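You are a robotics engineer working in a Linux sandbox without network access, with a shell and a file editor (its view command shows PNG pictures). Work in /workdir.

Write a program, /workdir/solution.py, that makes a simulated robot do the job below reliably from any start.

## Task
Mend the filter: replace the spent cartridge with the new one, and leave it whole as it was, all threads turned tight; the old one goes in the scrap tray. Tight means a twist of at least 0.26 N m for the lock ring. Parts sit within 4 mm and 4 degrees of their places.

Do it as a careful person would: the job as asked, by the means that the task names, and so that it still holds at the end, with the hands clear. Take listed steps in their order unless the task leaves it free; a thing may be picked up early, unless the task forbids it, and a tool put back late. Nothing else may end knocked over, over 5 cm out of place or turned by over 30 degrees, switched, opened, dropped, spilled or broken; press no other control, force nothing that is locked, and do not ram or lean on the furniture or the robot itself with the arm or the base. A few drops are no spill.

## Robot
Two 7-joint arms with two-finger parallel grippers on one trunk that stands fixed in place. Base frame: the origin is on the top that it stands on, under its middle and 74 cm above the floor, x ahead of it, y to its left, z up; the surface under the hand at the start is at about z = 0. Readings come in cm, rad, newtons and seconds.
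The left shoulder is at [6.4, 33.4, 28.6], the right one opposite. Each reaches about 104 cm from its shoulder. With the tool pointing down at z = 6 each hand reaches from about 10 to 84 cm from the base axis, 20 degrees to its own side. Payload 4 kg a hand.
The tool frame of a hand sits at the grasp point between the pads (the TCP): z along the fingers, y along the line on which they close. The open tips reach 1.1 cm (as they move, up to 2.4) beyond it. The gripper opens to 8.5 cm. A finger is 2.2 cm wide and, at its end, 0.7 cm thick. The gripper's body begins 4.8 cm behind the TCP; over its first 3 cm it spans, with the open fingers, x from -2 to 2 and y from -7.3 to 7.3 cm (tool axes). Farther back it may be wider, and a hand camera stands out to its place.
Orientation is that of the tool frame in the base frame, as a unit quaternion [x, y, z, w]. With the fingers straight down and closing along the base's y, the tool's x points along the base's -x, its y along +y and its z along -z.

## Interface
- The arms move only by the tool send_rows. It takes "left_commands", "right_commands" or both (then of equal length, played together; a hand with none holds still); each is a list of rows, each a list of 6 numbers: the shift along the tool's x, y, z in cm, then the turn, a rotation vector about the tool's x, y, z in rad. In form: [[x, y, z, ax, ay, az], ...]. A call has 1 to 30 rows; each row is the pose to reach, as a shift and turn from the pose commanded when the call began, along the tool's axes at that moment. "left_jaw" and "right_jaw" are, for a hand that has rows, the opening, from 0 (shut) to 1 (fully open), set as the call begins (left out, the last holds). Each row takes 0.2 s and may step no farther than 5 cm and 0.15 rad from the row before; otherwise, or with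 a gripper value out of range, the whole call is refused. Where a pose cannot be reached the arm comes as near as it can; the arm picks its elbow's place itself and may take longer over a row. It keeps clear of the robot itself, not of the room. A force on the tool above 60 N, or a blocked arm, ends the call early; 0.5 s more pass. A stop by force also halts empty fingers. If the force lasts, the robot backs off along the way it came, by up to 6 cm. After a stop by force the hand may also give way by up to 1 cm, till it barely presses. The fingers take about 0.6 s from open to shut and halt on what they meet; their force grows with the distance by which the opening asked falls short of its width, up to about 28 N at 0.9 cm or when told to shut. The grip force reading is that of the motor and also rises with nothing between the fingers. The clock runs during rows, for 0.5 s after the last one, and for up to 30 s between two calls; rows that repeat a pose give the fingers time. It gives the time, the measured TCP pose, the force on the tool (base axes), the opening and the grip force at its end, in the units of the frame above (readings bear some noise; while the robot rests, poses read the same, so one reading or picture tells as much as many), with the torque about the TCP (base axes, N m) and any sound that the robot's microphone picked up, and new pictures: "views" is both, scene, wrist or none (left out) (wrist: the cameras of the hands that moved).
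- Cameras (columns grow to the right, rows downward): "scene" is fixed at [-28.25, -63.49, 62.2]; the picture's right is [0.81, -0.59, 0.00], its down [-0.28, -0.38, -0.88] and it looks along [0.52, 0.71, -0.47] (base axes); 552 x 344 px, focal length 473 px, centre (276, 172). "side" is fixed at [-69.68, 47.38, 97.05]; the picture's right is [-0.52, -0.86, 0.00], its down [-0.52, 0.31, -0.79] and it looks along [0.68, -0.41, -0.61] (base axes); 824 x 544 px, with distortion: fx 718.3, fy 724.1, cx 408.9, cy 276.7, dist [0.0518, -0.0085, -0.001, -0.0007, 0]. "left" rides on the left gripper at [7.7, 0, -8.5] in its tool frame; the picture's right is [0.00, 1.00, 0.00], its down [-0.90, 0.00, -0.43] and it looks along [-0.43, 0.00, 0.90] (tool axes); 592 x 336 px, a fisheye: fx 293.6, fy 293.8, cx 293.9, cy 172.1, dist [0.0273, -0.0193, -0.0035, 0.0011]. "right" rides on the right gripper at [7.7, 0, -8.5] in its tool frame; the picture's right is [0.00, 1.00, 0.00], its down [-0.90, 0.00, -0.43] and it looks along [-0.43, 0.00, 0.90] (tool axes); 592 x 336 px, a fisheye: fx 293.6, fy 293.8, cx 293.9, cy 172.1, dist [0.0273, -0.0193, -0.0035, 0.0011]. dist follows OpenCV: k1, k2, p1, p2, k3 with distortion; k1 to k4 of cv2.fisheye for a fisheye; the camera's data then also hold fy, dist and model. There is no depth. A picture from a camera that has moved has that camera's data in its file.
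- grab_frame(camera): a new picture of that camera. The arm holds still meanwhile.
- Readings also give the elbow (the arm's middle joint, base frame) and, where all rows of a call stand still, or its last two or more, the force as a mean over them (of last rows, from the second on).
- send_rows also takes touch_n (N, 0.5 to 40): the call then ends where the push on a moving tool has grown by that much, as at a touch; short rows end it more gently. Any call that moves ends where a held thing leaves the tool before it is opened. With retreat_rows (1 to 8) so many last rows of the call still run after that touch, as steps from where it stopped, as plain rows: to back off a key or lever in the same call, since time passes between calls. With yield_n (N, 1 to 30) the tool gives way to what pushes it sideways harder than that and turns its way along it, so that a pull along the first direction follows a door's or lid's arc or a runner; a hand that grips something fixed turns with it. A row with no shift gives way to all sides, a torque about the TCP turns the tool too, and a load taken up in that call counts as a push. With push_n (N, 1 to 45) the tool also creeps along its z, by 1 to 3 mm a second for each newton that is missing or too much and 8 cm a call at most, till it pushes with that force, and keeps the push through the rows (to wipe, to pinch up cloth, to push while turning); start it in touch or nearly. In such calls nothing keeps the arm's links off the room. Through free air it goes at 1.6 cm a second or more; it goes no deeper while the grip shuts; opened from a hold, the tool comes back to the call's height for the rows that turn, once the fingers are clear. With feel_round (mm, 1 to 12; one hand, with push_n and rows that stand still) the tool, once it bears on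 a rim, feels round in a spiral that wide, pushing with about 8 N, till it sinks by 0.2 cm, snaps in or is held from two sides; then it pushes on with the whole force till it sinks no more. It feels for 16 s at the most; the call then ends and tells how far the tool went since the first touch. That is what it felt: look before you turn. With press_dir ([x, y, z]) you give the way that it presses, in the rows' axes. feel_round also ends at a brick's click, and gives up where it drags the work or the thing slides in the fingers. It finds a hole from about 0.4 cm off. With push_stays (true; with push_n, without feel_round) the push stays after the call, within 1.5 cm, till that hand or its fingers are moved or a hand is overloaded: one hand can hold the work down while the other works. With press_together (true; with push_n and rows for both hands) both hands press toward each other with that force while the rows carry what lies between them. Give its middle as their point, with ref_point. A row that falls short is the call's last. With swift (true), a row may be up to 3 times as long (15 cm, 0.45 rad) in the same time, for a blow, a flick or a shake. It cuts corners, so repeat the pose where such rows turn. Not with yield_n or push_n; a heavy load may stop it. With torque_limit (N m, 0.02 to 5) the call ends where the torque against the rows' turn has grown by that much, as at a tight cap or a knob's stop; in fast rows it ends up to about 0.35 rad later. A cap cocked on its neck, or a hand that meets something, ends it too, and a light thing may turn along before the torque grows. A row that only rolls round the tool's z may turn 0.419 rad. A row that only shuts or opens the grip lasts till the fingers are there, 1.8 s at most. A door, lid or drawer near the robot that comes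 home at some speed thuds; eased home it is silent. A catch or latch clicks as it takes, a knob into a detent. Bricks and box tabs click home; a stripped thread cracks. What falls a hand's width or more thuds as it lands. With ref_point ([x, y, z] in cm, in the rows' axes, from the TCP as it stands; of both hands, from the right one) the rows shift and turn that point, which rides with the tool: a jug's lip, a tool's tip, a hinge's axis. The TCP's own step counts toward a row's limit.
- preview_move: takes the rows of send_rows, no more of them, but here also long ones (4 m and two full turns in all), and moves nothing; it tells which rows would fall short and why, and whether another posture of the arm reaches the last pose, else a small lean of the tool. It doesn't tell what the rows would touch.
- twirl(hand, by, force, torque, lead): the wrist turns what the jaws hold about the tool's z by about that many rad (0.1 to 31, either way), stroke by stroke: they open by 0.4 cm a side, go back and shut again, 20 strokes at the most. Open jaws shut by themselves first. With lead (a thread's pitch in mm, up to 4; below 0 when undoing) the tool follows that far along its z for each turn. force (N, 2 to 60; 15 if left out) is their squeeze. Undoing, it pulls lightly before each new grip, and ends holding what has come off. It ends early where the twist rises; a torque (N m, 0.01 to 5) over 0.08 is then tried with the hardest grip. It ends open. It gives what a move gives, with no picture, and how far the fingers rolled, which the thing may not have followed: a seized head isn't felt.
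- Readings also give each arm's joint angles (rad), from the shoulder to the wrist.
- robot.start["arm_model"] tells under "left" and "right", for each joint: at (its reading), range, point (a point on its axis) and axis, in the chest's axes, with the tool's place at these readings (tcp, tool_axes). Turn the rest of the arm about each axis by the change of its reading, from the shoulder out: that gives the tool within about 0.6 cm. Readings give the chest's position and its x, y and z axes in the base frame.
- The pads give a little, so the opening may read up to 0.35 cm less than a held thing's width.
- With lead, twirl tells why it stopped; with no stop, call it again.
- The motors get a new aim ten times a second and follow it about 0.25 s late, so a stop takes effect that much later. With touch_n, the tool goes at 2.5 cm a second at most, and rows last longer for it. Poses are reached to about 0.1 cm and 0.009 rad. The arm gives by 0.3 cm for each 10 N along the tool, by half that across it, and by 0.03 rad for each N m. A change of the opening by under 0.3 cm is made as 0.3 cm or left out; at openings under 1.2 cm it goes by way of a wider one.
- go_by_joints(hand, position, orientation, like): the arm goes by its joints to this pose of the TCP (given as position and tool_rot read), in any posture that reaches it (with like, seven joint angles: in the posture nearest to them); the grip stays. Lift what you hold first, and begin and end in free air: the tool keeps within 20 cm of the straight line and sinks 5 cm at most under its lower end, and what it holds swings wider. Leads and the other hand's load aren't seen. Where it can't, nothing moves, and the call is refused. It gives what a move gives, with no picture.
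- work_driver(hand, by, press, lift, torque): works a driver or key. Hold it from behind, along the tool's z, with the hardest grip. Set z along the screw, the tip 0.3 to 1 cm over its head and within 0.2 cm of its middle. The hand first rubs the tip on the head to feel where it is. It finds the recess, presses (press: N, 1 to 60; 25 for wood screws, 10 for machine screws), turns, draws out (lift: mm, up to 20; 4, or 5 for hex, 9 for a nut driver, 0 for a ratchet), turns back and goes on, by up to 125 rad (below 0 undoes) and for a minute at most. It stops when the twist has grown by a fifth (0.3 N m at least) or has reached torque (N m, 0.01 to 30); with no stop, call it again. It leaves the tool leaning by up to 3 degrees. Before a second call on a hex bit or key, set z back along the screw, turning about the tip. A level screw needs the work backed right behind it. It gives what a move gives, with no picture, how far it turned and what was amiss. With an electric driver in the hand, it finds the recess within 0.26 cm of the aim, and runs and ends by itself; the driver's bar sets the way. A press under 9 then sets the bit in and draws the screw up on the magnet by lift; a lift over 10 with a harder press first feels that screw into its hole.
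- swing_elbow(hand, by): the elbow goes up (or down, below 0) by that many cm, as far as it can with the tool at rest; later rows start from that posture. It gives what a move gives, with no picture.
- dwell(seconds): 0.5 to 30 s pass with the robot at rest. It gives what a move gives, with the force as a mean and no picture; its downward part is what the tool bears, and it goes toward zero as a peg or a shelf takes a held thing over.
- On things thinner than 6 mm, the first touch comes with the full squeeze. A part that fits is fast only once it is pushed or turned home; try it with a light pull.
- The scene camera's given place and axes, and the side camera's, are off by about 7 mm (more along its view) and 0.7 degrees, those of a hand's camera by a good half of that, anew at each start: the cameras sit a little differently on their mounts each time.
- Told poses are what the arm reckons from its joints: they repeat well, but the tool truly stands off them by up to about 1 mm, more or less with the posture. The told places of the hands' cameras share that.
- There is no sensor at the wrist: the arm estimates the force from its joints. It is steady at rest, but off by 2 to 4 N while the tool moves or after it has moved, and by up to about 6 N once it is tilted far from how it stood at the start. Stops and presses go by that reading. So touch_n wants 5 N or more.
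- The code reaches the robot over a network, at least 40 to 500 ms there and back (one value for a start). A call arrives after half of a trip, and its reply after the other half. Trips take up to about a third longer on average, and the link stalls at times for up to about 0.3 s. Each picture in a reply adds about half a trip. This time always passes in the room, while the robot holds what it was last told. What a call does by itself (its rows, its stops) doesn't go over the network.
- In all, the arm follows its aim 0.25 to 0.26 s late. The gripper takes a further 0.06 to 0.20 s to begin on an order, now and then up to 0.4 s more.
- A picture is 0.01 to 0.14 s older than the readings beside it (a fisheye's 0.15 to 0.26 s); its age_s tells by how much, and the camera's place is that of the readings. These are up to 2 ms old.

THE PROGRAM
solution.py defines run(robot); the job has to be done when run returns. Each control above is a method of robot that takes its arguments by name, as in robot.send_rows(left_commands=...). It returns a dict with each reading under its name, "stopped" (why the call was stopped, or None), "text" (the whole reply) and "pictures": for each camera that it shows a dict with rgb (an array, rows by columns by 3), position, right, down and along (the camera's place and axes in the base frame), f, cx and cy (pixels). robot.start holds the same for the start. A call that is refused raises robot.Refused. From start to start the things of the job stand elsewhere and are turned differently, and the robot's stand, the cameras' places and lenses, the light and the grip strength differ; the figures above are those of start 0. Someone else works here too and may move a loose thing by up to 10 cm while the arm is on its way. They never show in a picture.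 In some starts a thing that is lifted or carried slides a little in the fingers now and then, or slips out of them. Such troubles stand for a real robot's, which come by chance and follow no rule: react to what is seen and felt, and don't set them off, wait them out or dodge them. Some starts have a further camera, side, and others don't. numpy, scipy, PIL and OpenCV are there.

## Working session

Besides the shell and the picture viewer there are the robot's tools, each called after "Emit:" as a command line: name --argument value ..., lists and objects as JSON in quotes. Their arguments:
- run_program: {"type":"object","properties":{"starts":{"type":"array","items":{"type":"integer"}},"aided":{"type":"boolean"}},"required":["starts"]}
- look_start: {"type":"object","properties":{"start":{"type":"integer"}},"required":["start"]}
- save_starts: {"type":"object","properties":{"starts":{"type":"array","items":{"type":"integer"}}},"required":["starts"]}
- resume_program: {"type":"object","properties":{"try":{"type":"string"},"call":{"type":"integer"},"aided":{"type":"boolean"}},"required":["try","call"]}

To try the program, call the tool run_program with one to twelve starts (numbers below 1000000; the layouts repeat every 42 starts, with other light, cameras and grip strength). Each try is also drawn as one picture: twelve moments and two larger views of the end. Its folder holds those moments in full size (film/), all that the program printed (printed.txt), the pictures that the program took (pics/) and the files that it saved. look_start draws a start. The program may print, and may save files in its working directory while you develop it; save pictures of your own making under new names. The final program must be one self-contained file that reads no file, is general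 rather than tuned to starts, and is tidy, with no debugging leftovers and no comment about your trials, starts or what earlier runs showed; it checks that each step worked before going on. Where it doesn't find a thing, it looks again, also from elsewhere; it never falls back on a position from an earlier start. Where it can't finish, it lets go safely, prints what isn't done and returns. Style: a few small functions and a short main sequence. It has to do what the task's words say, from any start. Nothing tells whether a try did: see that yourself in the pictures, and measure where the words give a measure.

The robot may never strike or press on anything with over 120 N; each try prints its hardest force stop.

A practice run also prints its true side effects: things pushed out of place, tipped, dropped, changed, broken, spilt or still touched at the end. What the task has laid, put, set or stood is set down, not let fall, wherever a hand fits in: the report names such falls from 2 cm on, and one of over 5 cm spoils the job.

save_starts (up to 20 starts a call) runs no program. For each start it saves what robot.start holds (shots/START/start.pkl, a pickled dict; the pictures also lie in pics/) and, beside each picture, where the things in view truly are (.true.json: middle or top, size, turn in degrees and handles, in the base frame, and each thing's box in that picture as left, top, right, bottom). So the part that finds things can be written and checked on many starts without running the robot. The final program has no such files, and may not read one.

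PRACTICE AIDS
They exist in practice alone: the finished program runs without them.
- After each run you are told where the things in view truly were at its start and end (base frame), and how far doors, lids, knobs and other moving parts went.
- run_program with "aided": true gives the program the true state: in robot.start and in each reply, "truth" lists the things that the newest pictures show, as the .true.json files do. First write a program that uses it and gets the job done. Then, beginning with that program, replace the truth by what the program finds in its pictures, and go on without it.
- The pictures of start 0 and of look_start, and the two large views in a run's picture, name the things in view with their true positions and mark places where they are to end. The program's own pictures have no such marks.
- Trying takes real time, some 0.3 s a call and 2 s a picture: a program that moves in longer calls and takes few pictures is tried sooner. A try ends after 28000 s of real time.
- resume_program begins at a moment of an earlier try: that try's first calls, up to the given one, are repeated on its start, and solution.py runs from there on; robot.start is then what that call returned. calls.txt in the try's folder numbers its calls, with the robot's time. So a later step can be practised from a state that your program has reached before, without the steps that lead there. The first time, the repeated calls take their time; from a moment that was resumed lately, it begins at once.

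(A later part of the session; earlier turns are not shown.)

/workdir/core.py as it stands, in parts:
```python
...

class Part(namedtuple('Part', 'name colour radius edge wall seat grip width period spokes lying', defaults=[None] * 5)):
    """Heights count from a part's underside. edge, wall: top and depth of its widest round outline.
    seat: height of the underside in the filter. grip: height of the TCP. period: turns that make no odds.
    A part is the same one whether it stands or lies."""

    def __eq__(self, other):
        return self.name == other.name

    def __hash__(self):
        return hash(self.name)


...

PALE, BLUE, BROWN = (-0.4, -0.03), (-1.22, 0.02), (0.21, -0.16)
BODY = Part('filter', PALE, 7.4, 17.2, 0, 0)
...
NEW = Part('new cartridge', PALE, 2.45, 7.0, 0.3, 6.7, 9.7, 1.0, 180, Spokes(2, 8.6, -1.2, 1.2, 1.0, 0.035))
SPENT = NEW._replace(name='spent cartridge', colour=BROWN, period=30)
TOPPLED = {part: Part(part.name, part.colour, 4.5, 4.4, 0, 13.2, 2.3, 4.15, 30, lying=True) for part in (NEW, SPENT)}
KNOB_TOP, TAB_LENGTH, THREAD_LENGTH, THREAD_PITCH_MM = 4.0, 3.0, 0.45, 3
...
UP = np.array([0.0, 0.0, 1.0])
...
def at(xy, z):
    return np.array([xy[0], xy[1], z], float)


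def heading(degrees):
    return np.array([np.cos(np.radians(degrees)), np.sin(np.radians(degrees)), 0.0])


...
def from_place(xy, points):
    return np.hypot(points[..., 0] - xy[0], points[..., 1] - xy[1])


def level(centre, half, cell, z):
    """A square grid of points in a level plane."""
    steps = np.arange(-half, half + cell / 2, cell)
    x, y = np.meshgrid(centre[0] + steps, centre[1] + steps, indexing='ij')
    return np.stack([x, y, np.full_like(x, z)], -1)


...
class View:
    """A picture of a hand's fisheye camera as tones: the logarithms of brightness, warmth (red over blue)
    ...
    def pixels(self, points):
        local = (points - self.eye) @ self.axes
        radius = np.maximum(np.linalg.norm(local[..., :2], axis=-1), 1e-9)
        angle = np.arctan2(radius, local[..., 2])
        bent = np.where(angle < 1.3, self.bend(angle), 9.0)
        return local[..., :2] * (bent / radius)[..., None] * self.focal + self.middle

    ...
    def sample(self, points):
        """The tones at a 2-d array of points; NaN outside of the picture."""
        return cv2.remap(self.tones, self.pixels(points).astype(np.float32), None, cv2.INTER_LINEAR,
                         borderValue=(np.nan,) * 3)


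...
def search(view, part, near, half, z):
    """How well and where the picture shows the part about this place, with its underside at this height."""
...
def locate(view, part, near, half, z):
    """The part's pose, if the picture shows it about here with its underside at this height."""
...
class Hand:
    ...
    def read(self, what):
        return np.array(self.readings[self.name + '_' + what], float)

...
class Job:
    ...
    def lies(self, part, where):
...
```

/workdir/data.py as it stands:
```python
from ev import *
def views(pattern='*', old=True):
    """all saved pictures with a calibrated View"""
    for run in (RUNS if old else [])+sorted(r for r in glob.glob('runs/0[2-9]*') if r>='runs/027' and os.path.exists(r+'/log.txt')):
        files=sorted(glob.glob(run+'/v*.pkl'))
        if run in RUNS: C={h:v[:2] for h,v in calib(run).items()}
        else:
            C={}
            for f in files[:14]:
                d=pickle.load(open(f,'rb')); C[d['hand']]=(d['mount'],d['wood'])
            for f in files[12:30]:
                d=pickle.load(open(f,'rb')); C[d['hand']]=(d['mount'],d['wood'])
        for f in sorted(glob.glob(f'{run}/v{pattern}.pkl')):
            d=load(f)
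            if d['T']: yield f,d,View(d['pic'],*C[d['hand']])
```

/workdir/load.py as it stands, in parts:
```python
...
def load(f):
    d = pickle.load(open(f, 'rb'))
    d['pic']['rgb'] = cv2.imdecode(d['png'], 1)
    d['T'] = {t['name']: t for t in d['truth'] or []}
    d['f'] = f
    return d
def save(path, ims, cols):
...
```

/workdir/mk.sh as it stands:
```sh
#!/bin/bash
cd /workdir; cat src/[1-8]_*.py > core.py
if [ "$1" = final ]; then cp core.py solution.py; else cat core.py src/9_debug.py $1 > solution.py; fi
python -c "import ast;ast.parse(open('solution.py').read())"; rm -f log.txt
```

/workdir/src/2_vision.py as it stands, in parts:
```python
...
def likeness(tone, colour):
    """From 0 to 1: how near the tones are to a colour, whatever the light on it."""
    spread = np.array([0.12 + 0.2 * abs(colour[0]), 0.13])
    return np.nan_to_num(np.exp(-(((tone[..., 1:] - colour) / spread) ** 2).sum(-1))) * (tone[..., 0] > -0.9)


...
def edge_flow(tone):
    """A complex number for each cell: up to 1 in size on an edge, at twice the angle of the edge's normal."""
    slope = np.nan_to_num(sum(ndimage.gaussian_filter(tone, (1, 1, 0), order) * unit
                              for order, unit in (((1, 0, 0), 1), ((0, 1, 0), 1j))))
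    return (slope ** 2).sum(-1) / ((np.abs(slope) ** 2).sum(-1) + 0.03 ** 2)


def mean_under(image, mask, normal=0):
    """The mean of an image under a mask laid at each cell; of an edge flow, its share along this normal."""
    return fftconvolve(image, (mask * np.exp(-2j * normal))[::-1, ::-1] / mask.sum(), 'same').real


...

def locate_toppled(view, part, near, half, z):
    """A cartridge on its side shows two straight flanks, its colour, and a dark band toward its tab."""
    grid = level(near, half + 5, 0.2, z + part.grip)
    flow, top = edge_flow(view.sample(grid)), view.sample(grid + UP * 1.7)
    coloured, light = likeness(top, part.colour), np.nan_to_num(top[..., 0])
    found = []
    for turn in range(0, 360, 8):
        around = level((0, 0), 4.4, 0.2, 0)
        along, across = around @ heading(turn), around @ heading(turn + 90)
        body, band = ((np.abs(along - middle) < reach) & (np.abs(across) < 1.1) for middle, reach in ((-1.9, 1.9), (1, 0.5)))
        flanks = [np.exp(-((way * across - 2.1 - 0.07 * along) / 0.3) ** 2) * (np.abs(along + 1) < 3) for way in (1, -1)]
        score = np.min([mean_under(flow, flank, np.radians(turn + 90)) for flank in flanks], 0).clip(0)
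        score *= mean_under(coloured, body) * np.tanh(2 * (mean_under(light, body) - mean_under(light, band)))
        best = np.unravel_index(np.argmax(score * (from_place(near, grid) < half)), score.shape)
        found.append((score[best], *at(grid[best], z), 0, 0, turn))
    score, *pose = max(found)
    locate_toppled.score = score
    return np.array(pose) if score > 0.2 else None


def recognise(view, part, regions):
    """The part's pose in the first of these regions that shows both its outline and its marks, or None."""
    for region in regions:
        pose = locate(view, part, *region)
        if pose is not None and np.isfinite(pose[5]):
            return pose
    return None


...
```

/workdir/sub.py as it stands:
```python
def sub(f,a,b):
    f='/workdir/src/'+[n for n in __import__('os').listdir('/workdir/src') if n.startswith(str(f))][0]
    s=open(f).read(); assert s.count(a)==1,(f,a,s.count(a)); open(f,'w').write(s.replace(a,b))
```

Emit:
run_program --starts '[1,3,4,6]' --aided true

```text
start 1: the program ran to its end; ended at 838 s after 400 calls; force stops 0; side effects: wf old was dropped, not set down; picture: runs/035_start1/film.png
truly, at the start (base frame, cm): new cartridge middle [5.4, -11.5, 4.3], turned -36.0 degrees; grit sieve middle [16.5, 3.0, 16.6], turned -90.0 degrees; filter lid middle [16.5, 3.0, 18.9], turned -90.0 degrees; scrap top [16.5, 19.5, 0.4], turned -90.0 degrees; leaflet middle [39.4, -12.1, 13.3], turned -83.0 degrees; water filter middle [15.0, 3.0, 8.6], turned -90.0 degrees; scrap tray middle [16.5, 19.5, 1.3], turned -90.0 degrees; strainer basket middle [25.0, 44.5, 3.7], turned -90.0 degrees
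truly, at the end (base frame, cm): new cartridge middle [16.6, 3.1, 11.0], turned 89.0 degrees; grit sieve middle [16.5, 3.0, 16.6], turned -89.0 degrees; filter lid middle [16.5, 3.0, 18.9], turned -90.0 degrees; spent cartridge middle [16.9, 22.4, 3.1], turned -90.0 degrees; scrap top [16.5, 20.6, 0.4], turned -91.0 degrees; juice bottle middle [31.5, -46.5, 6.4], turned -90.0 degrees; leaflet middle [47.9, 57.0, 13.3], turned -90.0 degrees; juice bottle middle [31.5, -55.0, 6.4], turned -90.0 degrees; juice bottle middle [23.5, -46.5, 6.4], turned -90.0 degrees; juice bottle middle [23.5, -55.0, 6.4], turned -90.0 degrees; pusher middle [28.0, 56.0, 4.5], turned -90.0 degrees; strainer basket middle [25.0, 44.5, 3.7], turned -90.0 degrees; juice bottle middle [15.5, -46.5, 6.4], turned -90.0 degrees; juice bottle middle [15.5, -55.0, 6.4], turned -90.0 degrees
Looking again: the held thing left the tool (emulated)
Looking again: the spent cartridge is not where it was
Looking again: the spent cartridge is not where it was
Looking again: the spent cartridge is not where it was
Looking again: the spent cartridge is not where it was
Looking again: the spent cartridge is not where it was
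Looking again: the spent cartridge is not where it was
Looking again: the spent cartridge is not where it was
Looking again: the held thing left the tool (emulated)
The filter is mended.

start 3: the program crashed; ended at 579 s after 255 calls; force stops 0; side effects: wf old was dropped, not set down; picture: runs/035_start3/film.png
truly, at the start (base frame, cm): new cartridge middle [17.2, -18.8, 4.3], turned -69.0 degrees; grit sieve middle [21.5, 3.0, 16.6], turned -90.0 degrees; filter lid middle [21.5, 3.0, 18.9], turned -90.0 degrees; scrap top [21.5, 19.5, 0.4], turned -90.0 degrees; leaflet middle [47.1, -11.8, 13.3], turned -73.0 degrees; water filter middle [20.0, 3.0, 8.6], turned -90.0 degrees; scrap tray middle [21.5, 19.5, 1.3], turned -90.0 degrees; strainer basket middle [30.0, 44.5, 3.7], turned -90.0 degrees
truly, at the end (base frame, cm): new cartridge middle [9.5, 1.6, 2.2], turned 42.0 degrees; grit sieve middle [30.4, -23.6, 1.0], turned -90.0 degrees; filter lid middle [39.3, 19.1, 2.0], turned -89.0 degrees; lock ring middle [7.0, 14.1, 0.9], turned -90.0 degrees; spent cartridge middle [21.4, 19.9, 4.7], turned -90.0 degrees; scrap top [21.5, 19.5, 0.4], turned -90.0 degrees; water filter middle [20.0, 3.0, 8.6], turned -90.0 degrees; leaflet middle [47.1, -11.8, 13.3], turned -73.0 degrees; juice bottle middle [36.5, -46.5, 6.4], turned -90.0 degrees; juice bottle middle [28.5, -46.5, 6.4], turned -90.0 degrees; juice bottle middle [36.5, -55.0, 6.4], turned -90.0 degrees; juice bottle middle [28.5, -55.0, 6.4], turned -90.0 degrees; juice bottle middle [20.5, -46.5, 6.4], turned -90.0 degrees; juice bottle middle [20.5, -55.0, 6.4], turned -90.0 degrees; scrap tray middle [21.5, 19.5, 1.3], turned -90.0 degrees
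Looking again: the held thing left the tool (emulated)
Looking again: the held thing left the tool (emulated)
Looking again: the new cartridge slipped out of the fingers
Looking again: send_rows was refused: row 1 steps farther than a row can; nothing moved
Stopped: the pose is out of reach. Not done: put the new cartridge in; put the lock ring on; turn the lock ring tight; put the sieve back; put the lid back
Traceback (most recent call last):
  File "solution.py", line 970, in run
    job.let_go(hand)
    ~~~~~~~~~~^^^^^^
  File "solution.py", line 880, in let_go
    hand.back_off(max(TRAVEL, hand.position[2] + 5))
    ~~~~~~~~~~~~~^^^^^^^^^^^^^^^^^^^^^^^^^^^^^^^^^^^
  File "solution.py", line 505, in back_off
    self.go(self.position + way * (z - self.position[2]) / way[2], None, self.lean, **options)
    ~~~~~~~^^^^^^^^^^^^^^^^^^^^^^^^^^^^^^^^^^^^^^^^^^^^^^^^^^^^^^^^^^^^^^^^^^^^^^^^^^^^^^^^^^^
  File "solution.py", line 496, in go
    raise Trouble(stop)
<run_path>.Trouble: the pose is out of reach

start 4: the program ran to its end; ended at 887 s after 381 calls; force stops 0; side effects: wf old was dropped, not set down; picture: runs/035_start4/film.png
truly, at the start (base frame, cm): new cartridge middle [9.4, -13.5, 4.3], turned 35.0 degrees; grit sieve middle [16.5, 3.0, 16.6], turned -90.0 degrees; filter lid middle [16.5, 3.0, 18.9], turned -90.0 degrees; scrap top [16.5, 19.5, 0.4], turned -90.0 degrees; leaflet middle [45.2, -4.1, 13.3], turned -96.0 degrees; water filter middle [15.0, 3.0, 8.6], turned -90.0 degrees; scrap tray middle [16.5, 19.5, 1.3], turned -90.0 degrees; strainer basket middle [25.0, 44.5, 3.7], turned -90.0 degrees
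truly, at the end (base frame, cm): new cartridge middle [16.4, 3.1, 11.0], turned 89.0 degrees; grit sieve middle [16.4, 3.0, 16.6], turned -88.0 degrees; filter lid middle [16.4, 3.0, 18.9], turned -90.0 degrees; spent cartridge middle [15.7, 20.0, 2.6], turned -172.0 degrees; scrap top [16.5, 19.5, 0.4], turned -90.0 degrees; juice bottle middle [31.5, -46.5, 6.4], turned -90.0 degrees; juice bottle middle [31.5, -55.0, 6.4], turned -90.0 degrees; leaflet middle [47.9, 57.0, 13.3], turned -90.0 degrees; juice bottle middle [23.5, -46.5, 6.4], turned -90.0 degrees; juice bottle middle [23.5, -55.0, 6.4], turned -90.0 degrees; pusher middle [28.0, 56.0, 4.5], turned -90.0 degrees; strainer basket middle [25.0, 44.5, 3.7], turned -90.0 degrees; juice bottle middle [15.5, -46.5, 6.4], turned -90.0 degrees; juice bottle middle [15.5, -55.0, 6.4], turned -90.0 degrees
Looking again: the held thing left the tool (emulated)
Looking again: the held thing left the tool (emulated)
Looking again: the new cartridge has moved
Looking again: no hand can take the new cartridge
Looking again: the new cartridge did not come down in its place
The filter is mended.

start 6: the program ran to its end; ended at 489 s after 217 calls; force stops 1, the hardest at 61 N; side effects: none; picture: runs/035_start6/film.png
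truly, at the start (base frame, cm): new cartridge middle [14.5, -14.8, 4.3], turned 150.0 degrees; grit sieve middle [16.5, 3.0, 16.6], turned -90.0 degrees; filter lid middle [16.5, 3.0, 18.9], turned -90.0 degrees; scrap top [16.5, 19.5, 0.4], turned -90.0 degrees; leaflet middle [36.9, 5.0, 13.3], turned -85.0 degrees; water filter middle [15.0, 3.0, 8.6], turned -90.0 degrees; strainer basket middle [25.0, 44.5, 3.7], turned -90.0 degrees; scrap tray middle [16.5, 19.5, 1.3], turned -90.0 degrees; leaflet middle [47.9, 57.0, 13.3], turned -90.0 degrees
truly, at the end (base frame, cm): new cartridge middle [14.3, -7.8, 4.3], turned 137.0 degrees; grit sieve middle [-2.0, -16.1, 1.0], turned -90.0 degrees; filter lid middle [24.0, -25.1, 2.0], turned -90.0 degrees; lock ring middle [40.0, -27.0, 0.9], turned 89.0 degrees; spent cartridge middle [16.3, 19.5, 4.7], turned -115.0 degrees; scrap top [16.5, 19.5, 0.4], turned -90.0 degrees; juice bottle middle [31.5, -46.5, 6.4], turned -90.0 degrees; leaflet middle [47.9, 57.0, 13.3], turned -90.0 degrees; juice bottle middle [31.5, -55.0, 6.4], turned -90.0 degrees; juice bottle middle [23.5, -46.5, 6.4], turned -90.0 degrees; juice bottle middle [23.5, -55.0, 6.4], turned -90.0 degrees; pusher middle [28.0, 56.0, 4.5], turned -90.0 degrees; strainer basket middle [25.0, 44.5, 3.7], turned -90.0 degrees; juice bottle middle [15.5, -46.5, 6.4], turned -90.0 degrees; juice bottle middle [15.5, -55.0, 6.4], turned -90.0 degrees
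Looking again: the held thing left the tool (emulated)
Looking again: the held thing left the tool (emulated)
Looking again: stopped in row 3 (right hand): the force on the tool passed its limit at 61 N (the readings are from after the stop); the commanded pose is now the measured one
Looking again: the new cartridge has moved
Looking again: no hand can take the new cartridge
Looking again: the pose is out of reach
Stopped: the pose is out of reach. Not done: put the new cartridge in; put the lock ring on; turn the lock ring tight; put the sieve back; put the lid back
```

```bash
cd /workdir; python sm.py 035; grep -h -A3 DROPPED runs/035*/log.txt | cut -c1-160
```

```text
== 035_start1  830.5
    318.2 v038 spe-lying 0.45 [16.77 22.45 0. ] tilt 0 turn 96 err [-0.13 0.05 -0.9 ] tilt 77 yaw -90.0 BAD
    332.3 v041 spe-lying 0.27 [16.97 21.85 0. ] tilt 0 turn 96 err [ 0.07 -0.55 -0.9 ] tilt 77 yaw -90.0 BAD
    341.6 v043 spe-lying 0.38 [16.77 22.05 0. ] tilt 0 turn 96 err [-0.13 -0.35 -0.9 ] tilt 77 yaw -90.0 BAD
    355.9 v046 spe-lying 0.31 [16.97 21.85 0. ] tilt 0 turn 96 err [ 0.07 -0.55 -0.9 ] tilt 77 yaw -90.0 BAD
    366.5 v048 spe-lying 0.35 [16.97 22.05 0. ] tilt 0 turn 88 err [ 0.07 -0.35 -0.9 ] tilt 77 yaw -90.0 BAD
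    375.6 v051 spe-lying 0.30 [16.97 21.85 0. ] tilt 0 turn 96 err [ 0.07 -0.55 -0.9 ] tilt 77 yaw -90.0 BAD
    378.2 v052 spe-lying 0.24 [16.97 21.25 0. ] tilt 0 turn 96 err [ 0.07 -1.15 -0.9 ] tilt 77 yaw -90.0 BAD
    392.8 v054 spe-lying 0.45 [16.77 22.45 0. ] tilt 0 turn 96 err [-0.13 0.05 -0.9 ] tilt 77 yaw -90.0 BAD
    406.9 v057 spe-lying 0.28 [16.97 21.85 0. ] tilt 0 turn 96 err [ 0.07 -0.55 -0.9 ] tilt 77 yaw -90.0 BAD
    416.4 v059 spe-lying 0.40 [16.97 22.05 0. ] tilt 0 turn 96 err [ 0.07 -0.35 -0.9 ] tilt 77 yaw -90.0 BAD
    430.9 v062 spe-lying 0.31 [16.97 21.85 0. ] tilt 0 turn 96 err [ 0.07 -0.55 -0.9 ] tilt 77 yaw -90.0 BAD
    441.3 v064 spe-lying 0.36 [17.17 22.05 0. ] tilt 0 turn 88 err [ 0.27 -0.35 -0.9 ] tilt 77 yaw -90.0 BAD
    450.5 v067 spe-lying 0.31 [16.77 21.85 0. ] tilt 0 turn 96 err [-0.13 -0.55 -0.9 ] tilt 77 yaw -90.0 BAD
    453.1 v068 spe-lying 0.23 [16.97 21.25 0. ] tilt 0 turn 96 err [ 0.07 -1.15 -0.9 ] tilt 77 yaw -90.0 BAD
    467.8 v070 spe-lying 0.44 [16.77 22.45 0. ] tilt 0 turn 96 err [-0.13 0.05 -0.9 ] tilt 77 yaw -90.0 BAD
    481.7 v073 spe-lying 0.29 [16.97 21.85 0. ] tilt 0 turn 96 err [ 0.07 -0.55 -0.9 ] tilt 77 yaw -90.0 BAD
    491.0 v075 spe-lying 0.39 [16.77 22.05 0. ] tilt 0 turn 96 err [-0.13 -0.35 -0.9 ] tilt 77 yaw -90.0 BAD
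    758.4 TWISTS [0.32 0.56 0.85 0.84]
   lid:l15@19,-15 r3.4 | sie:r-15@34,20 r4.4 | loc:r15@3,15 r2.3 | spe:r-89 r0.9 | spe:r-84 r-3.4 | spe:r-84 r-3.5 | spe:r-92 r-3.5 | spe:r-84 r-3.5 | spe:r-84 r-3.7 | spe:r-92 r-3.6 | spe:r-84 r-3.4 | new:l146 r-0.4 | new:l208 r0.7 | loc:r15 r2.3 | sie:r-15 r4.6 | lid:l15 r3.6
   ring/body [(0, -90), (-4, -91), (-13, -91)]
== 035_start3  557.2
    398.8 v051 new-lying 0.36 [ 6.64 -9.59 0. ] tilt 0 turn 272 err [ 0.14 -4.19 0. ] tilt 85 yaw 177.0 BAD
    414.7 v053 new-lying 0.53 [ 6.44 -9.59 0. ] tilt 0 turn 272 err [-0.06 -4.19 0. ] tilt 85 yaw 176.0 BAD
    417.4 v054 new-lying 0.48 [ 6.44 -9.39 0. ] tilt 0 turn 272 err [-0.06 -3.99 0. ] tilt 85 yaw 176.0 BAD
    418.8 v055 new-lying 0.42 [ 6.44 -8.99 0. ] tilt 0 turn 272 err [-0.06 -3.59 0. ] tilt 85 yaw 176.0 BAD
    459.4 v058 new [19.61 9.73 32.76] tilt 0 turn 102 err [-0.29 -0.37 4.56] tilt 174 yaw 43.0 BAD
    463.8 v059 new [20.28 9.09 31.21] tilt 1 turn 102 err [ 0.38 -1.01 3.01] tilt 174 yaw 43.0 BAD
    465.8 v060 new [20.51 9.01 31.21] tilt 0 turn 102 err [ 0.61 -1.09 3.01] tilt 174 yaw 43.0 BAD
    467.7 v061 new [20.66 8.78 31.21] tilt 0 turn 102 err [ 0.76 -1.32 3.01] tilt 174 yaw 43.0 BAD
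    506.5 v063 new-lying 0.39 [ 7.46 -10.22 0. ] tilt 0 turn 288 err [ 0.86 -4.02 0. ] tilt 85 yaw 179.0 BAD
    523.0 v065 new-lying 0.40 [ 6.66 -10.22 0. ] tilt 0 turn 272 err [ 0.06 -4.02 0. ] tilt 85 yaw 179.0 BAD
    525.6 v066 new-lying 0.44 [ 6.66 -10.22 0. ] tilt 0 turn 272 err [ 0.06 -4.02 0. ] tilt 85 yaw 179.0 BAD
    527.0 v067 new-lying 0.43 [ 6.26 -9.82 0. ] tilt 0 turn 272 err [-0.34 -3.62 0. ] tilt 85 yaw 179.0 BAD
    557.2 v068 new [22.66 -7.84 32.07] tilt 26 turn 33 err [2.36 3.76 3.97] tilt 155 yaw -170.0 BAD
   lid:r-15@39,19 r4.4 | sie:l15@30,-23 r3.1 | loc:r-135@7,14 r2.9 | spe:r-90 r2.8 | spe:r-90 r2.4 | new:l111 r2.6 | new:r-88 r-3.0 | new:l-72 r-3.2
   ring/body [(0, -90)]
== 035_start4  878.6
    364.0 v042 spe-lying 0.31 [17.56 19.59 0. ] tilt 0 turn 88 err [ 0.06 -0.51 -0.4 ] tilt 85 yaw -126.0 BAD
    365.6 v043 spe-lying 0.28 [17.56 19.39 0. ] tilt 0 turn 88 err [ 0.06 -0.71 -0.4 ] tilt 85 yaw -126.0 BAD
    431.3 v050 new [18.45 5.36 0. ] tilt 0 turn 141 err [11.55 15.96 2.1 ] tilt 85 yaw 104.0 BAD
    445.8 v052 new [18.01 3.03 3.89] tilt 8 turn 141 err [11.11 13.63 5.99] tilt 85 yaw 104.0 BAD
    453.3 v053 new-lying 0.32 [ 3.41 -0.57 0. ] tilt 0 turn 112 err [-3.49 10.03 0. ] tilt 85 yaw 104.0 BAD
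    477.8 NOWAY new cartridge in the filter 2
    490.9 NOWAY new cartridge aside 4
    502.6 v054 new-lying 0.55 [ 6.41 -10.77 0. ] tilt 0 turn 216 err [-0.49 -0.17 0. ] tilt 85 yaw 104.0 BAD
    796.5 TWISTS [0.44 0.84 0.57 0.5 ]
   lid:r-15@24,-14 r3.1 | sie:l45@34,26 r4.3 | loc:r-45@0,16 r2.5 | spe:r-90 r1.4 | spe:r-92 r-4.6 | new:l34 r2.1 | new:r-39 r-3.3 | new:l216 r-1.9 | new:l84 r-0.1 | loc:r-45 r2.4 | sie:l45 r4.3 | lid:r-15 r3.6
   ring/body [(0, -90), (-13, -90), (-18, -90)]
== 035_start6  472.6
    381.4 stop send_rows right [16.11 -5.78 16.15] w 7.76 stopped in row 3 (right hand): the force on the tool passed its limit at 61 N (the reading 
    398.2 v052 new [16.81 1.73 6.7 ] tilt 0 turn 87 err [2.51 9.53 6.7 ] tilt 0 yaw 137.0 BAD
    412.9 v054 new [16.94 1.55 6.7 ] tilt 0 turn 87 err [2.64 9.35 6.7 ] tilt 0 yaw 137.0 BAD
    414.8 v055 new [16.94 1.49 6.7 ] tilt 0 turn 177 err [2.64 9.29 6.7 ] tilt 0 yaw 137.0 BAD
    425.0 v056 new-lying 0.27 [3.14 1.49 0. ] tilt 0 turn 104 err [-11.16 9.29 -2.1 ] tilt 0 yaw 137.0 BAD
    439.6 NOWAY new cartridge in the filter 1
    449.4 NOWAY new cartridge aside 3
    454.5 v057 new-lying 0.27 [11.74 -5.91 0. ] tilt 0 turn 144 err [-2.56 1.89 -2.1 ] tilt 0 yaw 137.0 BAD
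    472.6 v059 new-lying 0.23 [11.34 -6.51 0. ] tilt 0 turn 136 err [-2.96 1.29 -2.1 ] tilt 0 yaw 137.0 BAD
   lid:l75@24,-25 r3.1 | sie:l45@-2,-16 r2.5 | loc:r-45@40,-27 r3.0 | spe:r-91 r1.4 | spe:r-85 r0.9 | new:l152 r3.7 | new:r-54 r-4.3 | new:l87 rinf | new:l144 r-5.7
   ring/body [(0, -90)]
 306.8   DROPPED spent cartridge [16.55 14.54 29.99]
 318.2   v038 spe-lying 0.45 [16.77 22.45  0.  ] tilt 0 turn 96 err [-0.13  0.05 -0.9 ] tilt 77 yaw -90.0 BAD
 325.8 WAY spent cartridge in the scrap tray right yaw -84.0 -84.0 pitch 0 w 4.15 goal [16.61 19.44  0.4 ] room -3.4 previews 1
 332.3   v041 spe-lying 0.27 [16.97 21.85  0.  ] tilt 0 turn 96 err [ 0.07 -0.55 -0.9 ] tilt 77 yaw -90.0 BAD
--
 521.9   DROPPED new cartridge [  5.44 -11.31  23.08]
 530.5   v080 new-lying 0.60 [  0.41 -13.6    0.  ] tilt 0 turn 208 err [ 0.21 -0.    0.  ] tilt 85 yaw -62.0 
 534.1 WAY new cartridge in the filter left yaw 208.0 211.0 pitch 0 w 4.15 goal [16.57  3.06 25.  ] room 0.7 previews 1
 534.1   v081 fil [16.6   3.11  0.  ] tilt 0 turn 0 err [0.1  0.11 0.  ] tilt 0 yaw -90.0 
--
 308.5   DROPPED spent cartridge [21.2  19.44 24.92]
 317.5   v039 spe [20.95 19.17  0.  ] tilt 0 turn 90 err [-0.25 -0.03 -0.4 ] tilt 0 yaw -90.0 
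 320.5 WAY spent cartridge in the scrap tray right yaw -90.0 -90.0 pitch 0 w 1.0 goal [21.26 19.39  0.4 ] room 2.4 previews 1
 331.6   v042 spe [21.06 19.1   0.  ] tilt 0 turn 92 err [-0.14 -0.1  -0.4 ] tilt 0 yaw -90.0 
--
 387.6   DROPPED new cartridge [ 17.41 -18.82  28.27]
 398.8   v051 new-lying 0.36 [ 6.64 -9.59  0.  ] tilt 0 turn 272 err [ 0.14 -4.19  0.  ] tilt 85 yaw 177.0 BAD
 411.8 WAY new cartridge in the filter right yaw -88.0 -90.0 pitch 0 w 4.15 goal [21.62  3.   25.  ] room -3.0 previews 1
 411.8   v052 fil [21.41  2.99  0.  ] tilt 0 turn 0 err [-0.09 -0.01  0.  ] tilt 0 yaw -90.0 
--
 338.1   DROPPED spent cartridge [16.56  7.94 30.02]
 346.7   v038 spe-lying 0.47 [17.56 19.99  0.  ] tilt 0 turn 88 err [ 0.06 -0.11 -0.4 ] tilt 85 yaw -126.0 
 350.4 WAY spent cartridge in the scrap tray right yaw -92.0 -92.0 pitch 0 w 4.15 goal [16.46 19.53  0.4 ] room -4.6 previews 1
 361.3   v041 spe-lying 0.41 [17.56 19.99  0.  ] tilt 0 turn 88 err [ 0.06 -0.11 -0.4 ] tilt 85 yaw -126.0 
--
 423.2   DROPPED new cartridge [ 10.78 -10.27  30.01]
 431.3   v050 new [18.45  5.36  0.  ] tilt 0 turn 141 err [11.55 15.96  2.1 ] tilt 85 yaw 104.0 BAD
 442.8 WAY new cartridge in the filter right yaw -39.0 -90.0 pitch 0 w 1.0 goal [16.33  2.89  6.7 ] room -3.3 previews 1
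 442.8   v051 fil [16.65  3.01  0.  ] tilt 0 turn 0 err [0.15 0.01 0.  ] tilt 0 yaw -90.0 
--
 270.0   DROPPED spent cartridge [16.39  3.08 29.09]
 278.6   v036 spe [16.33  3.09  6.7 ] tilt 0 turn 95 err [-0.17  0.09  0.  ] tilt 0 yaw -86.0 
 282.0 WAY spent cartridge in the scrap tray right yaw -85.0 -115.0 pitch 0 w 1.0 goal [16.41 19.59  0.4 ] room 0.9 previews 1
 292.9   v039 spe [16.34  3.14  6.7 ] tilt 0 turn 94 err [-0.16  0.14  0.  ] tilt 0 yaw -86.0 
--
 353.5   DROPPED new cartridge [15.51 -5.88 29.98]
 364.2   v048 new [15.48 -6.52  0.  ] tilt 0 turn 126 err [ 0.08 -0.12 -0.1 ] tilt 4 yaw 122.0 
 375.1 WAY new cartridge in the filter right yaw -54.0 -91.0 pitch 0 w 1.0 goal [16.52  2.99  6.7 ] room -4.3 previews 1
 375.1   v049 fil [16.39  3.13  0.  ] tilt 0 turn 0 err [-0.11  0.13  0.  ] tilt 0 yaw -90.0 
```

```bash
cd /workdir; cat > ly.py <<'EOF'
from data import *
ims=[]; L=[]
for f in sorted(glob.glob('runs/03[0-9]*/v*pkl')):
    d=pickle.load(open(f,'rb'))
    for t in d['truth'] or []:
        if 'cartridge' in t['name'] and 60<t['tilt']<120 and t['centre'][2]<18: L.append((f,t))
pickle.dump(L,open('v/lying.pkl','wb')); print(len(L))
seen=collections.Counter()
for f,t in L:
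    k=(f.split('/')[1],t['name'],round(t['centre'][0]),round(t['centre'][1])); 
    d=load(f); v=View(d['pic'],d['mount'],d['wood'])
    if np.hypot(*(v.eye[:2]-t['centre'][:2]))>22 or ('setdown' in f): continue
    seen[k]+=1
    if seen[k]>5: continue
    g=level(t['centre'],7,0.08,t['centre'][2])
    im=cv2.remap(d['pic']['rgb'],v.pixels(g).astype(np.float32),None,cv2.INTER_CUBIC)
    cv2.putText(im,f[5:8]+f[14:21],(2,10),0,0.35,(255,255,0),1); ims.append(im)
save('v/a.png',ims,9); print(len(ims))
EOF
python ly.py
```

```text
182
38
```

View /workdir/v/a.png

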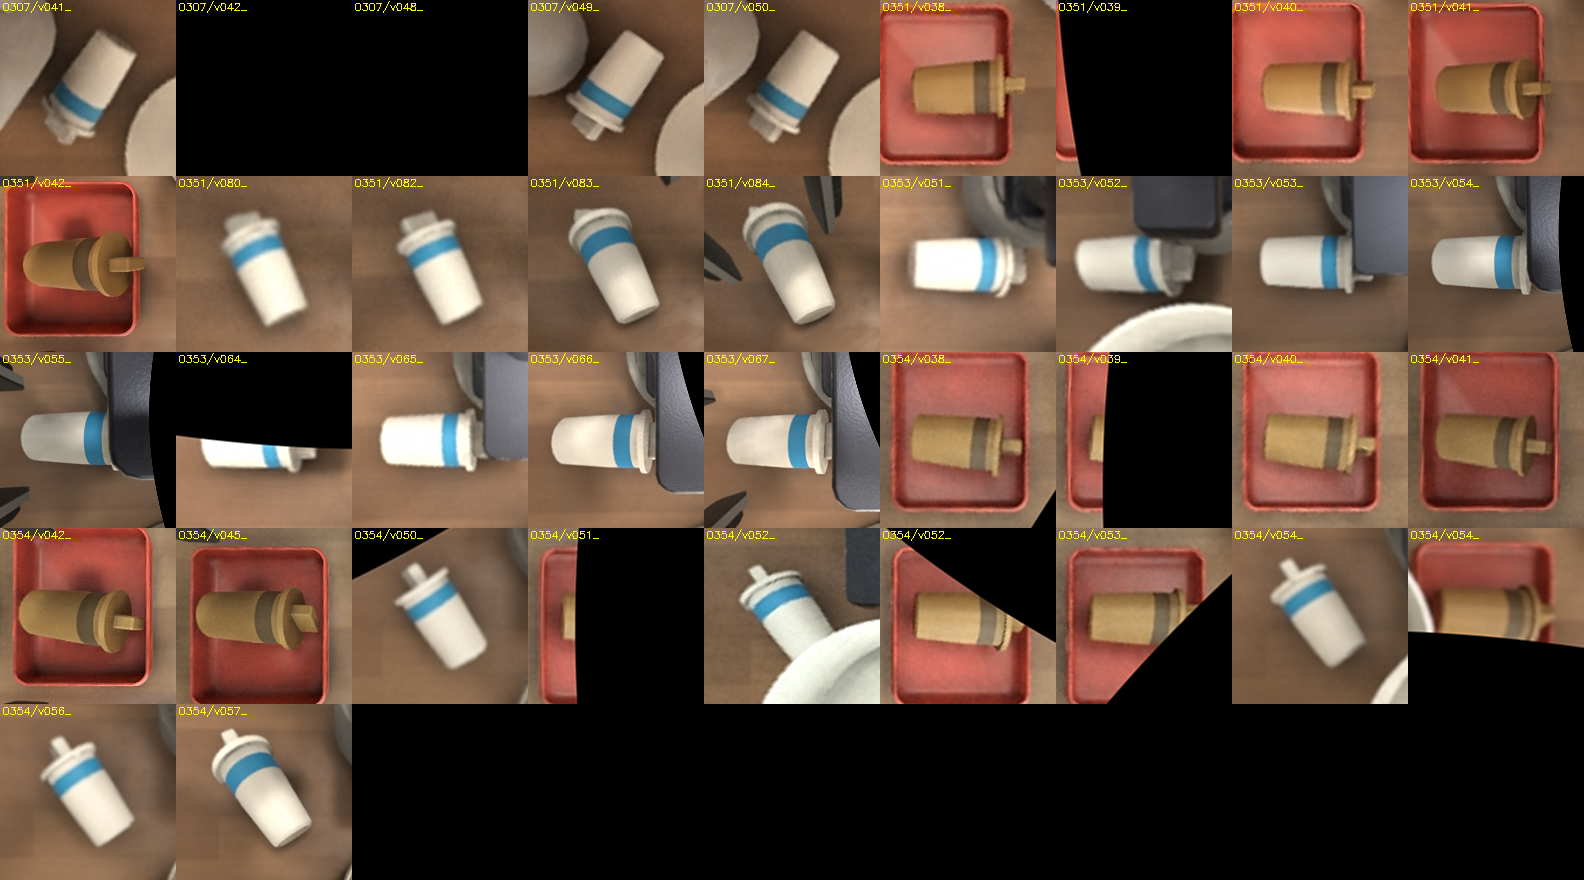

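```bash
cd /workdir; cat > ev8.py <<'EOF'
from data import *
L=pickle.load(open('v/lying.pkl','rb'))
DIR={'030_start7':325,'035_start1s':93,'035_start1n':207,'035_start3':90,'035_start4s':88,'035_start4n':215}
for f,t in L:
    if not any(k in f for k in ('v041_l','v050_l','t1/v038','t1/v040','t1/v041','t1/v080','t1/v083','t3/v051','t3/v054','t3/v066','t4/v038','t4/v041','t4/v054','t4/v057')): continue
    d=load(f); v=View(d['pic'],d['mount'],d['wood']); r=f.split('/')[1]
    if np.hypot(*(v.eye[:2]-t['centre'][:2]))>22: continue
    a=DIR.get(r,DIR.get(r+t['name'][0]))
    if a is None: continue
    s=np.arange(-3,3.1,0.5); P=np.array(t['centre'])+UP*1.9+s[:,None]*heading(a)
    T=v.sample(P[None])[0]; print(f[5:25],t['name'][:3]); print(T.T)
EOF
python ev8.py
```

```text
030_start7/v041_left new
[[ 0.66  0.64  0.61  0.6   0.58  0.58  0.57  0.12 -0.04  0.16  0.45  0.18  0.3 ]
 [-0.38 -0.38 -0.38 -0.38 -0.39 -0.39 -0.42 -1.04 -1.43 -0.88 -0.42 -0.33 -0.35]
 [-0.03 -0.04 -0.04 -0.03 -0.03 -0.03 -0.04 -0.25 -0.45 -0.16 -0.03 -0.04 -0.03]]
030_start7/v050_left new
[[ 0.69  0.69  0.69  0.68  0.68  0.67  0.67  0.16  0.08  0.34  0.52  0.57  0.24]
 [-0.38 -0.38 -0.38 -0.39 -0.39 -0.39 -0.43 -1.15 -1.41 -0.77 -0.39 -0.39 -0.35]
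 [-0.04 -0.03 -0.04 -0.03 -0.03 -0.04 -0.04 -0.32 -0.47 -0.13 -0.03 -0.03 -0.04]]
035_start1/v038_righ spe
[[ 0.31  0.33  0.34  0.33  0.32  0.33  0.25 -0.01 -0.03  0.25  0.35  0.18  0.29]
 [ 0.2   0.2   0.2   0.19  0.19  0.17  0.09 -0.05 -0.02  0.08  0.12  0.21  0.12]
 [-0.2  -0.2  -0.2  -0.2  -0.2  -0.18 -0.14 -0.06 -0.07 -0.12 -0.16 -0.19 -0.14]]
035_start1/v040_righ spe
[[ 0.39  0.4   0.41  0.4   0.39  0.4   0.22  0.03  0.03  0.34  0.33  0.18  0.32]
 [ 0.22  0.22  0.21  0.21  0.21  0.2   0.11 -0.02  0.06  0.17  0.16  0.15  0.14]
 [-0.21 -0.21 -0.21 -0.21 -0.21 -0.2  -0.14 -0.07 -0.1  -0.18 -0.17 -0.15 -0.17]]
035_start1/v041_righ spe
[[ 0.04  0.05  0.08  0.12  0.15  0.2  -0.1  -0.18 -0.05  0.23 -0.28  0.01  0.12]
 [ 0.27  0.26  0.28  0.27  0.27  0.25  0.17  0.03  0.13  0.21  0.38  0.18  0.2 ]
 [-0.2  -0.19 -0.2  -0.21 -0.22 -0.22 -0.15 -0.1  -0.12 -0.2  -0.24 -0.16 -0.16]]
035_start1/v080_left new
[[ 0.74  0.74  0.74  0.73  0.73  0.73  0.64  0.25  0.23  0.58  0.6   0.54  0.34]
 [-0.47 -0.47 -0.46 -0.45 -0.44 -0.43 -0.56 -1.16 -1.14 -0.53 -0.38 -0.37 -0.35]
 [-0.04 -0.03 -0.03 -0.04 -0.05 -0.06 -0.07 -0.33 -0.31 -0.05 -0.04 -0.03 -0.05]]
035_start1/v083_left new
[[ 0.69  0.68  0.61  0.48  0.41  0.39  0.38 -0.13 -0.18 -0.1   0.33  0.2   0.49]
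 [-0.38 -0.38 -0.36 -0.36 -0.37 -0.37 -0.37 -1.21 -1.37 -1.11 -0.37 -0.37 -0.37]
 [-0.03 -0.05 -0.03 -0.03 -0.04 -0.03 -0.02 -0.31 -0.42 -0.27 -0.04 -0.05 -0.04]]
035_start3/v051_left new
[[ 0.47  0.47  0.47  0.47  0.47  0.47  0.46  0.21  0.06  0.27  0.38  0.36 -0.1 ]
 [-0.51 -0.51 -0.51 -0.51 -0.51 -0.51 -0.53 -1.   -1.24 -0.7  -0.39 -0.37 -0.33]
 [ 0.   -0.    0.    0.    0.    0.   -0.01 -0.25 -0.38 -0.12 -0.06 -0.06 -0.04]]
035_start3/v054_righ new
[[ 0.53  0.53  0.57  0.64  0.68  0.72  0.73  0.17  0.11  0.31  0.29  0.21 -0.77]
 [-0.36 -0.35 -0.35 -0.36 -0.36 -0.36 -0.36 -1.39 -1.39 -0.54 -0.33 -0.34 -0.54]
 [-0.04 -0.05 -0.04 -0.05 -0.04 -0.05 -0.04 -0.49 -0.48 -0.08 -0.06 -0.04  0.05]]
035_start3/v066_left new
[[ 0.33  0.38  0.4   0.39  0.36  0.32  0.31 -0.32 -0.3   0.22  0.32  0.08 -0.25]
 [-0.36 -0.36 -0.37 -0.36 -0.35 -0.35 -0.35 -1.4  -1.38 -0.43 -0.37 -0.33 -0.33]
 [-0.04 -0.04 -0.04 -0.04 -0.04 -0.04 -0.05 -0.47 -0.46 -0.05 -0.04 -0.05 -0.05]]
035_start4/v038_righ spe
[[ 0.18  0.18  0.21  0.22  0.23  0.24  0.24 -0.1  -0.13  0.03  0.16  0.01 -0.08]
 [ 0.21  0.2   0.19  0.19  0.18  0.17  0.14  0.02 -0.04  0.03  0.14  0.17  0.11]
 [-0.19 -0.19 -0.18 -0.18 -0.17 -0.17 -0.16 -0.09 -0.05 -0.08 -0.14 -0.12  0.01]]
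035_start4/v041_righ spe
[[-0.07 -0.07 -0.03  0.02  0.02  0.01  0.04 -0.32 -0.35 -0.14  0.01 -0.43 -0.18]
 [ 0.23  0.24  0.23  0.22  0.22  0.24  0.19  0.03 -0.04  0.06  0.17  0.31  0.13]
 [-0.16 -0.17 -0.17 -0.16 -0.17 -0.2  -0.15 -0.08 -0.05 -0.09 -0.15 -0.15 -0.11]]
035_start4/v050_left new
[[ 0.59  0.59  0.6   0.6   0.6   0.6   0.6   0.51  0.11  0.14  0.55  0.59  0.25]
 [-0.39 -0.39 -0.39 -0.39 -0.39 -0.39 -0.39 -0.58 -1.28 -1.15 -0.46 -0.39 -0.35]
 [-0.02 -0.02 -0.02 -0.02 -0.02 -0.02 -0.02 -0.06 -0.41 -0.32 -0.04 -0.02 -0.03]]
035_start4/v054_left new
[[ 0.46  0.47  0.48  0.49  0.5   0.5   0.49  0.5   0.1  -0.02  0.29  0.45  0.41]
 [-0.35 -0.35 -0.35 -0.35 -0.35 -0.35 -0.35 -0.4  -1.01 -1.33 -0.7  -0.36 -0.34]
 [-0.03 -0.03 -0.03 -0.03 -0.04 -0.03 -0.03 -0.04 -0.26 -0.44 -0.11 -0.04 -0.03]]
035_start4/v054_left spe
[[ 0.08  0.08  0.08  0.06  0.05  0.06 -0.05 -0.27 -0.29 -0.14 -0.24  0.04 -0.  ]
 [ 0.13  0.13  0.13  0.12  0.12  0.11  0.04 -0.07 -0.05  0.04  0.17  0.12  0.14]
 [-0.14 -0.13 -0.14 -0.13 -0.13 -0.14 -0.1  -0.05 -0.06 -0.08 -0.14 -0.14 -0.09]]
035_start4/v057_left new
[[ 0.67  0.66  0.65  0.59  0.51  0.46  0.45  0.35 -0.05 -0.05  0.43  0.16  0.67]
 [-0.43 -0.42 -0.4  -0.35 -0.35 -0.34 -0.35 -0.56 -1.34 -1.33 -0.4  -0.34 -0.42]
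 [-0.05 -0.06 -0.05 -0.03 -0.03 -0.03 -0.03 -0.06 -0.43 -0.42 -0.03 -0.04 -0.05]]
```

```bash
cd /workdir; cat > e1.py <<'EOF'
from sub import sub
import re
s=open('src/2_vision.py').read()
a=s.index('def locate_toppled'); b=s.index('def recognise')
s=s[:a]+'''def locate_toppled(view, part, near, half, z):
    """A cartridge on its side shows two straight flanks, and its band between two stretches of its own colour."""
    grid, around = level(near, half + 5, 0.2, z + part.grip), level((0, 0), 4.4, 0.2, 0)
    flow, top = edge_flow(view.sample(grid)), view.sample(grid + UP * 1.7)
    coloured, banded = likeness(top, part.colour), likeness(top, part.band)
    found = []
    for turn in range(0, 360, 8):
        along, across = around @ heading(turn), np.abs(around @ heading(turn + 90))
        flanks = np.exp(-((across - 2.1 - 0.07 * along) / 0.3) ** 2) * (np.abs(along + 1) < 3)
        score = mean_under(flow, flanks, np.radians(turn + 90)).clip(0) * (from_place(near, grid) < half)
        for image, start, end in ((coloured, -3.6, 0), (banded, 0.5, 1.4), (coloured, 1.8, 2.6)):
            score *= np.sqrt(mean_under(image, (along > start) & (along < end) & (across < 1.2)).clip(0))
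        best = np.unravel_index(np.argmax(score), score.shape)
        found.append((score[best], *at(grid[best], z), 0, 0, turn))
    score, *pose = max(found)
    locate_toppled.score = score
    return np.array(pose) if score > 0.2 else None


'''+s[b:]
open('src/2_vision.py','w').write(s)
sub(1,"period spokes lying', defaults=[None] * 5)):","period spokes band', defaults=[None] * 5)):")
sub(1,'''    A part is the same one whether it stands or lies."""
''','''    band: the colour of the band by which it is known on its side. It is the same part, upright or lying."""

    @property
    def lying(self):
        return self.band is not None
''')
sub(1,"TOPPLED = {part: Part(part.name, part.colour, 4.5, 4.4, 0, 13.2, 2.3, 4.15, 30, lying=True) for part in (NEW, SPENT)}",
"TOPPLED = {part: Part(part.name, part.colour, 4.5, 4.4, 0, 13.2, 2.3, 4.15, 30, band=band)\n           for part, band in ((NEW, CYAN), (SPENT, DRAB))}")
sub(1,"PALE, BLUE, BROWN = (-0.4, -0.03), (-1.22, 0.02), (0.21, -0.16)","PALE, BLUE, BROWN, CYAN, DRAB = (-0.4, -0.03), (-1.22, 0.02), (0.21, -0.16), (-1.25, -0.4), (0.0, -0.07)")
EOF
python e1.py; ./mk.sh; cat > ev7.py <<'EOF'
from data import *
import random
L=pickle.load(open('v/lying.pkl','rb')); random.seed(1)
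def view(f): d=load(f); return d,View(d['pic'],d['mount'],d['wood'])
pos=collections.defaultdict(list)
for f,t in L:
    d,v=view(f); c=np.array(t['centre'])
    px=v.pixels(c[None])[0]
    if 'setdown' in f or not(30<px[0]<560 and 25<px[1]<240) or np.hypot(*(v.eye[:2]-c[:2]))>30 or ('start1/' in f and t['name'][0]=='s' and int(f.split('/v')[1][:3])>48): continue
    part=TOPPLED[NEW if t['name'][0]=='n' else SPENT]
    p=locate_toppled(v,part,c,4,0); pos[part.name].append('%s %.2f %s'%(f[7:8]+f[14:21],locate_toppled.score,'-' if p is None else '%.1f/%.0f'%(from_place(c,p),p[5])))
for k,x in pos.items(): print(k,' | '.join(x))
F=[f for f in glob.glob('runs/03[0-5]*/v*pkl') if any(k in f for k in ('viewsof','aim','calibrate_x')) and int(f.split('/v')[1][:3])>11]
random.shuffle(F)
for part in TOPPLED.values():
    R=[]
    for f in F[:70]:
        d,v=view(f); p=locate_toppled(v,part,(15,-8) if part==NEW else (18,10),24,0); t=d['T'].get(part.name)
        if t and p is not None and t['tilt']>60 and from_place(t['centre'],p)<1.5: continue
        R.append((round(locate_toppled.score,2),f[5:-4],None if p is None else p[:2]))
    print(part.name,sorted(R,key=lambda x:-x[0])[:7])
EOF
time python ev7.py
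```

```text
new cartridge 07/v041_ 0.71 0.0/328 | 07/v043_ 0.62 0.2/328 | 07/v049_ 0.70 0.0/328 | 07/v050_ 0.73 0.0/328 | 07/v070_ 0.66 0.0/328 | 07/v071_ 0.52 0.0/328 | 07/v072_ 0.43 0.2/328 | 51/v080_ 0.66 0.2/208 | 51/v082_ 0.65 0.2/208 | 51/v083_ 0.66 0.0/208 | 51/v084_ 0.71 0.0/208 | 53/v051_ 0.57 0.2/88 | 53/v052_ 0.56 0.4/88 | 53/v053_ 0.57 0.3/88 | 53/v054_ 0.54 0.2/88 | 53/v055_ 0.31 0.4/88 | 53/v063_ 0.40 0.4/96 | 53/v065_ 0.54 0.0/88 | 53/v066_ 0.62 0.2/88 | 53/v067_ 0.58 0.2/88 | 54/v050_ 0.66 0.2/216 | 54/v051_ 0.44 0.0/216 | 54/v052_ 0.50 0.0/216 | 54/v053_ 0.22 0.2/216 | 54/v054_ 0.65 0.4/216 | 54/v055_ 0.25 0.7/208 | 54/v056_ 0.66 0.3/216 | 54/v057_ 0.65 0.3/216 | 54/v058_ 0.72 0.3/216
spent cartridge 51/v038_ 0.61 0.0/96 | 51/v040_ 0.53 0.2/88 | 51/v041_ 0.48 0.6/88 | 51/v042_ 0.39 1.0/88 | 51/v043_ 0.54 0.4/96 | 51/v045_ 0.56 0.0/96 | 51/v046_ 0.47 0.6/88 | 51/v047_ 0.37 1.0/88 | 51/v048_ 0.54 0.2/88 | 54/v038_ 0.55 0.2/88 | 54/v040_ 0.55 0.2/88 | 54/v041_ 0.67 0.3/88 | 54/v042_ 0.55 0.6/80 | 54/v043_ 0.56 0.6/80 | 54/v045_ 0.57 0.4/88 | 54/v046_ 0.17 - | 54/v055_ 0.53 0.2/88 | 54/v065_ 0.30 0.6/88 | 54/v066_ 0.18 - | 54/v073_ 0.34 0.2/88 | 54/v078_ 0.16 - | 54/v081_ 0.17 - | 54/v084_ 0.32 0.6/88 | 54/v089_ 0.08 - | 54/v090_ 0.36 0.6/88 | 54/v095_ 0.38 0.8/88
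new cartridge [(np.float64(0.31), '032_start35/v032_right_viewsof_x', array([  1.2, -17. ])), (np.float64(0.29), '032_start35/v012_left_calibrate_x', array([ -0. , -16.4])), (np.float64(0.22), '030_start28/v024_right_viewsof_x', array([  1.2, -23.4])), (np.float64(0.2), '032_start3/v031_right_aim_spe', array([ 17.2, -19. ])), (np.float64(0.19), '035_start3/v033_right_aim_spe', None), (np.float64(0.19), '035_start1/v033_right_aim_spe', None), (np.float64(0.19), '032_start35/v031_right_aim_spe', None)]
spent cartridge [(np.float64(0.14), '030_start7/v063_right_aim_sie', None), (np.float64(0.14), '032_start1/v044_right_aim_loc', None), (np.float64(0.12), '032_start3/v062_right_aim_lid', None), (np.float64(0.12), '032_start7/v056_right_aim_sie', None), (np.float64(0.12), '035_start6/v053_left_aim_new', None), (np.float64(0.12), '032_start35/v062_left_aim_lid', None), (np.float64(0.12), '035_start1/v080_left_viewsof_x', None)]
real	1m49.211s
user	1m47.018s
sys	0m1.464s
```

```bash
cd /workdir; cat > ev9.py <<'EOF'
from data import *
ims={0:[],1:[]}
for f in sorted(glob.glob('runs/03[0-5]*/v*aim_new*pkl')+glob.glob('runs/03[0-5]*/v*aim_loc*pkl')):
    d=load(f); v=View(d['pic'],d['mount'],d['wood']); T=d['T']; b=T.get('water filter')
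    if not b or T.get('lock ring',{'centre':[0,0,0]})['centre'][2]>5 or T.get('spent cartridge',{'centre':[0,0,0]})['centre'][2]>8: continue
    body=at(b['centre'],0)+heading(b['yaw']+90)*1.5; t=T.get('new cartridge'); inside=bool(t and abs(t['centre'][2]-11)<0.3)
    p=locate(v,NEW,body,6,6.7); sc,_=search(v,NEW,body,6,6.7)
    g=level(body,4,0.06,13.7); im=cv2.remap(d['pic']['rgb'],v.pixels(g).astype(np.float32),None,cv2.INTER_CUBIC)
    cv2.putText(im,'%.2f %s'%(sc,'-' if p is None else '%.1f %.0f'%(p[2],p[5])),(2,10),0,0.4,(255,0,0),1); ims[inside].append(im)
print(len(ims[0]),len(ims[1]))
save('v/a.png',ims[0][:33]+ims[1][:22],11)
EOF
python ev9.py
```

```text
37 13
```

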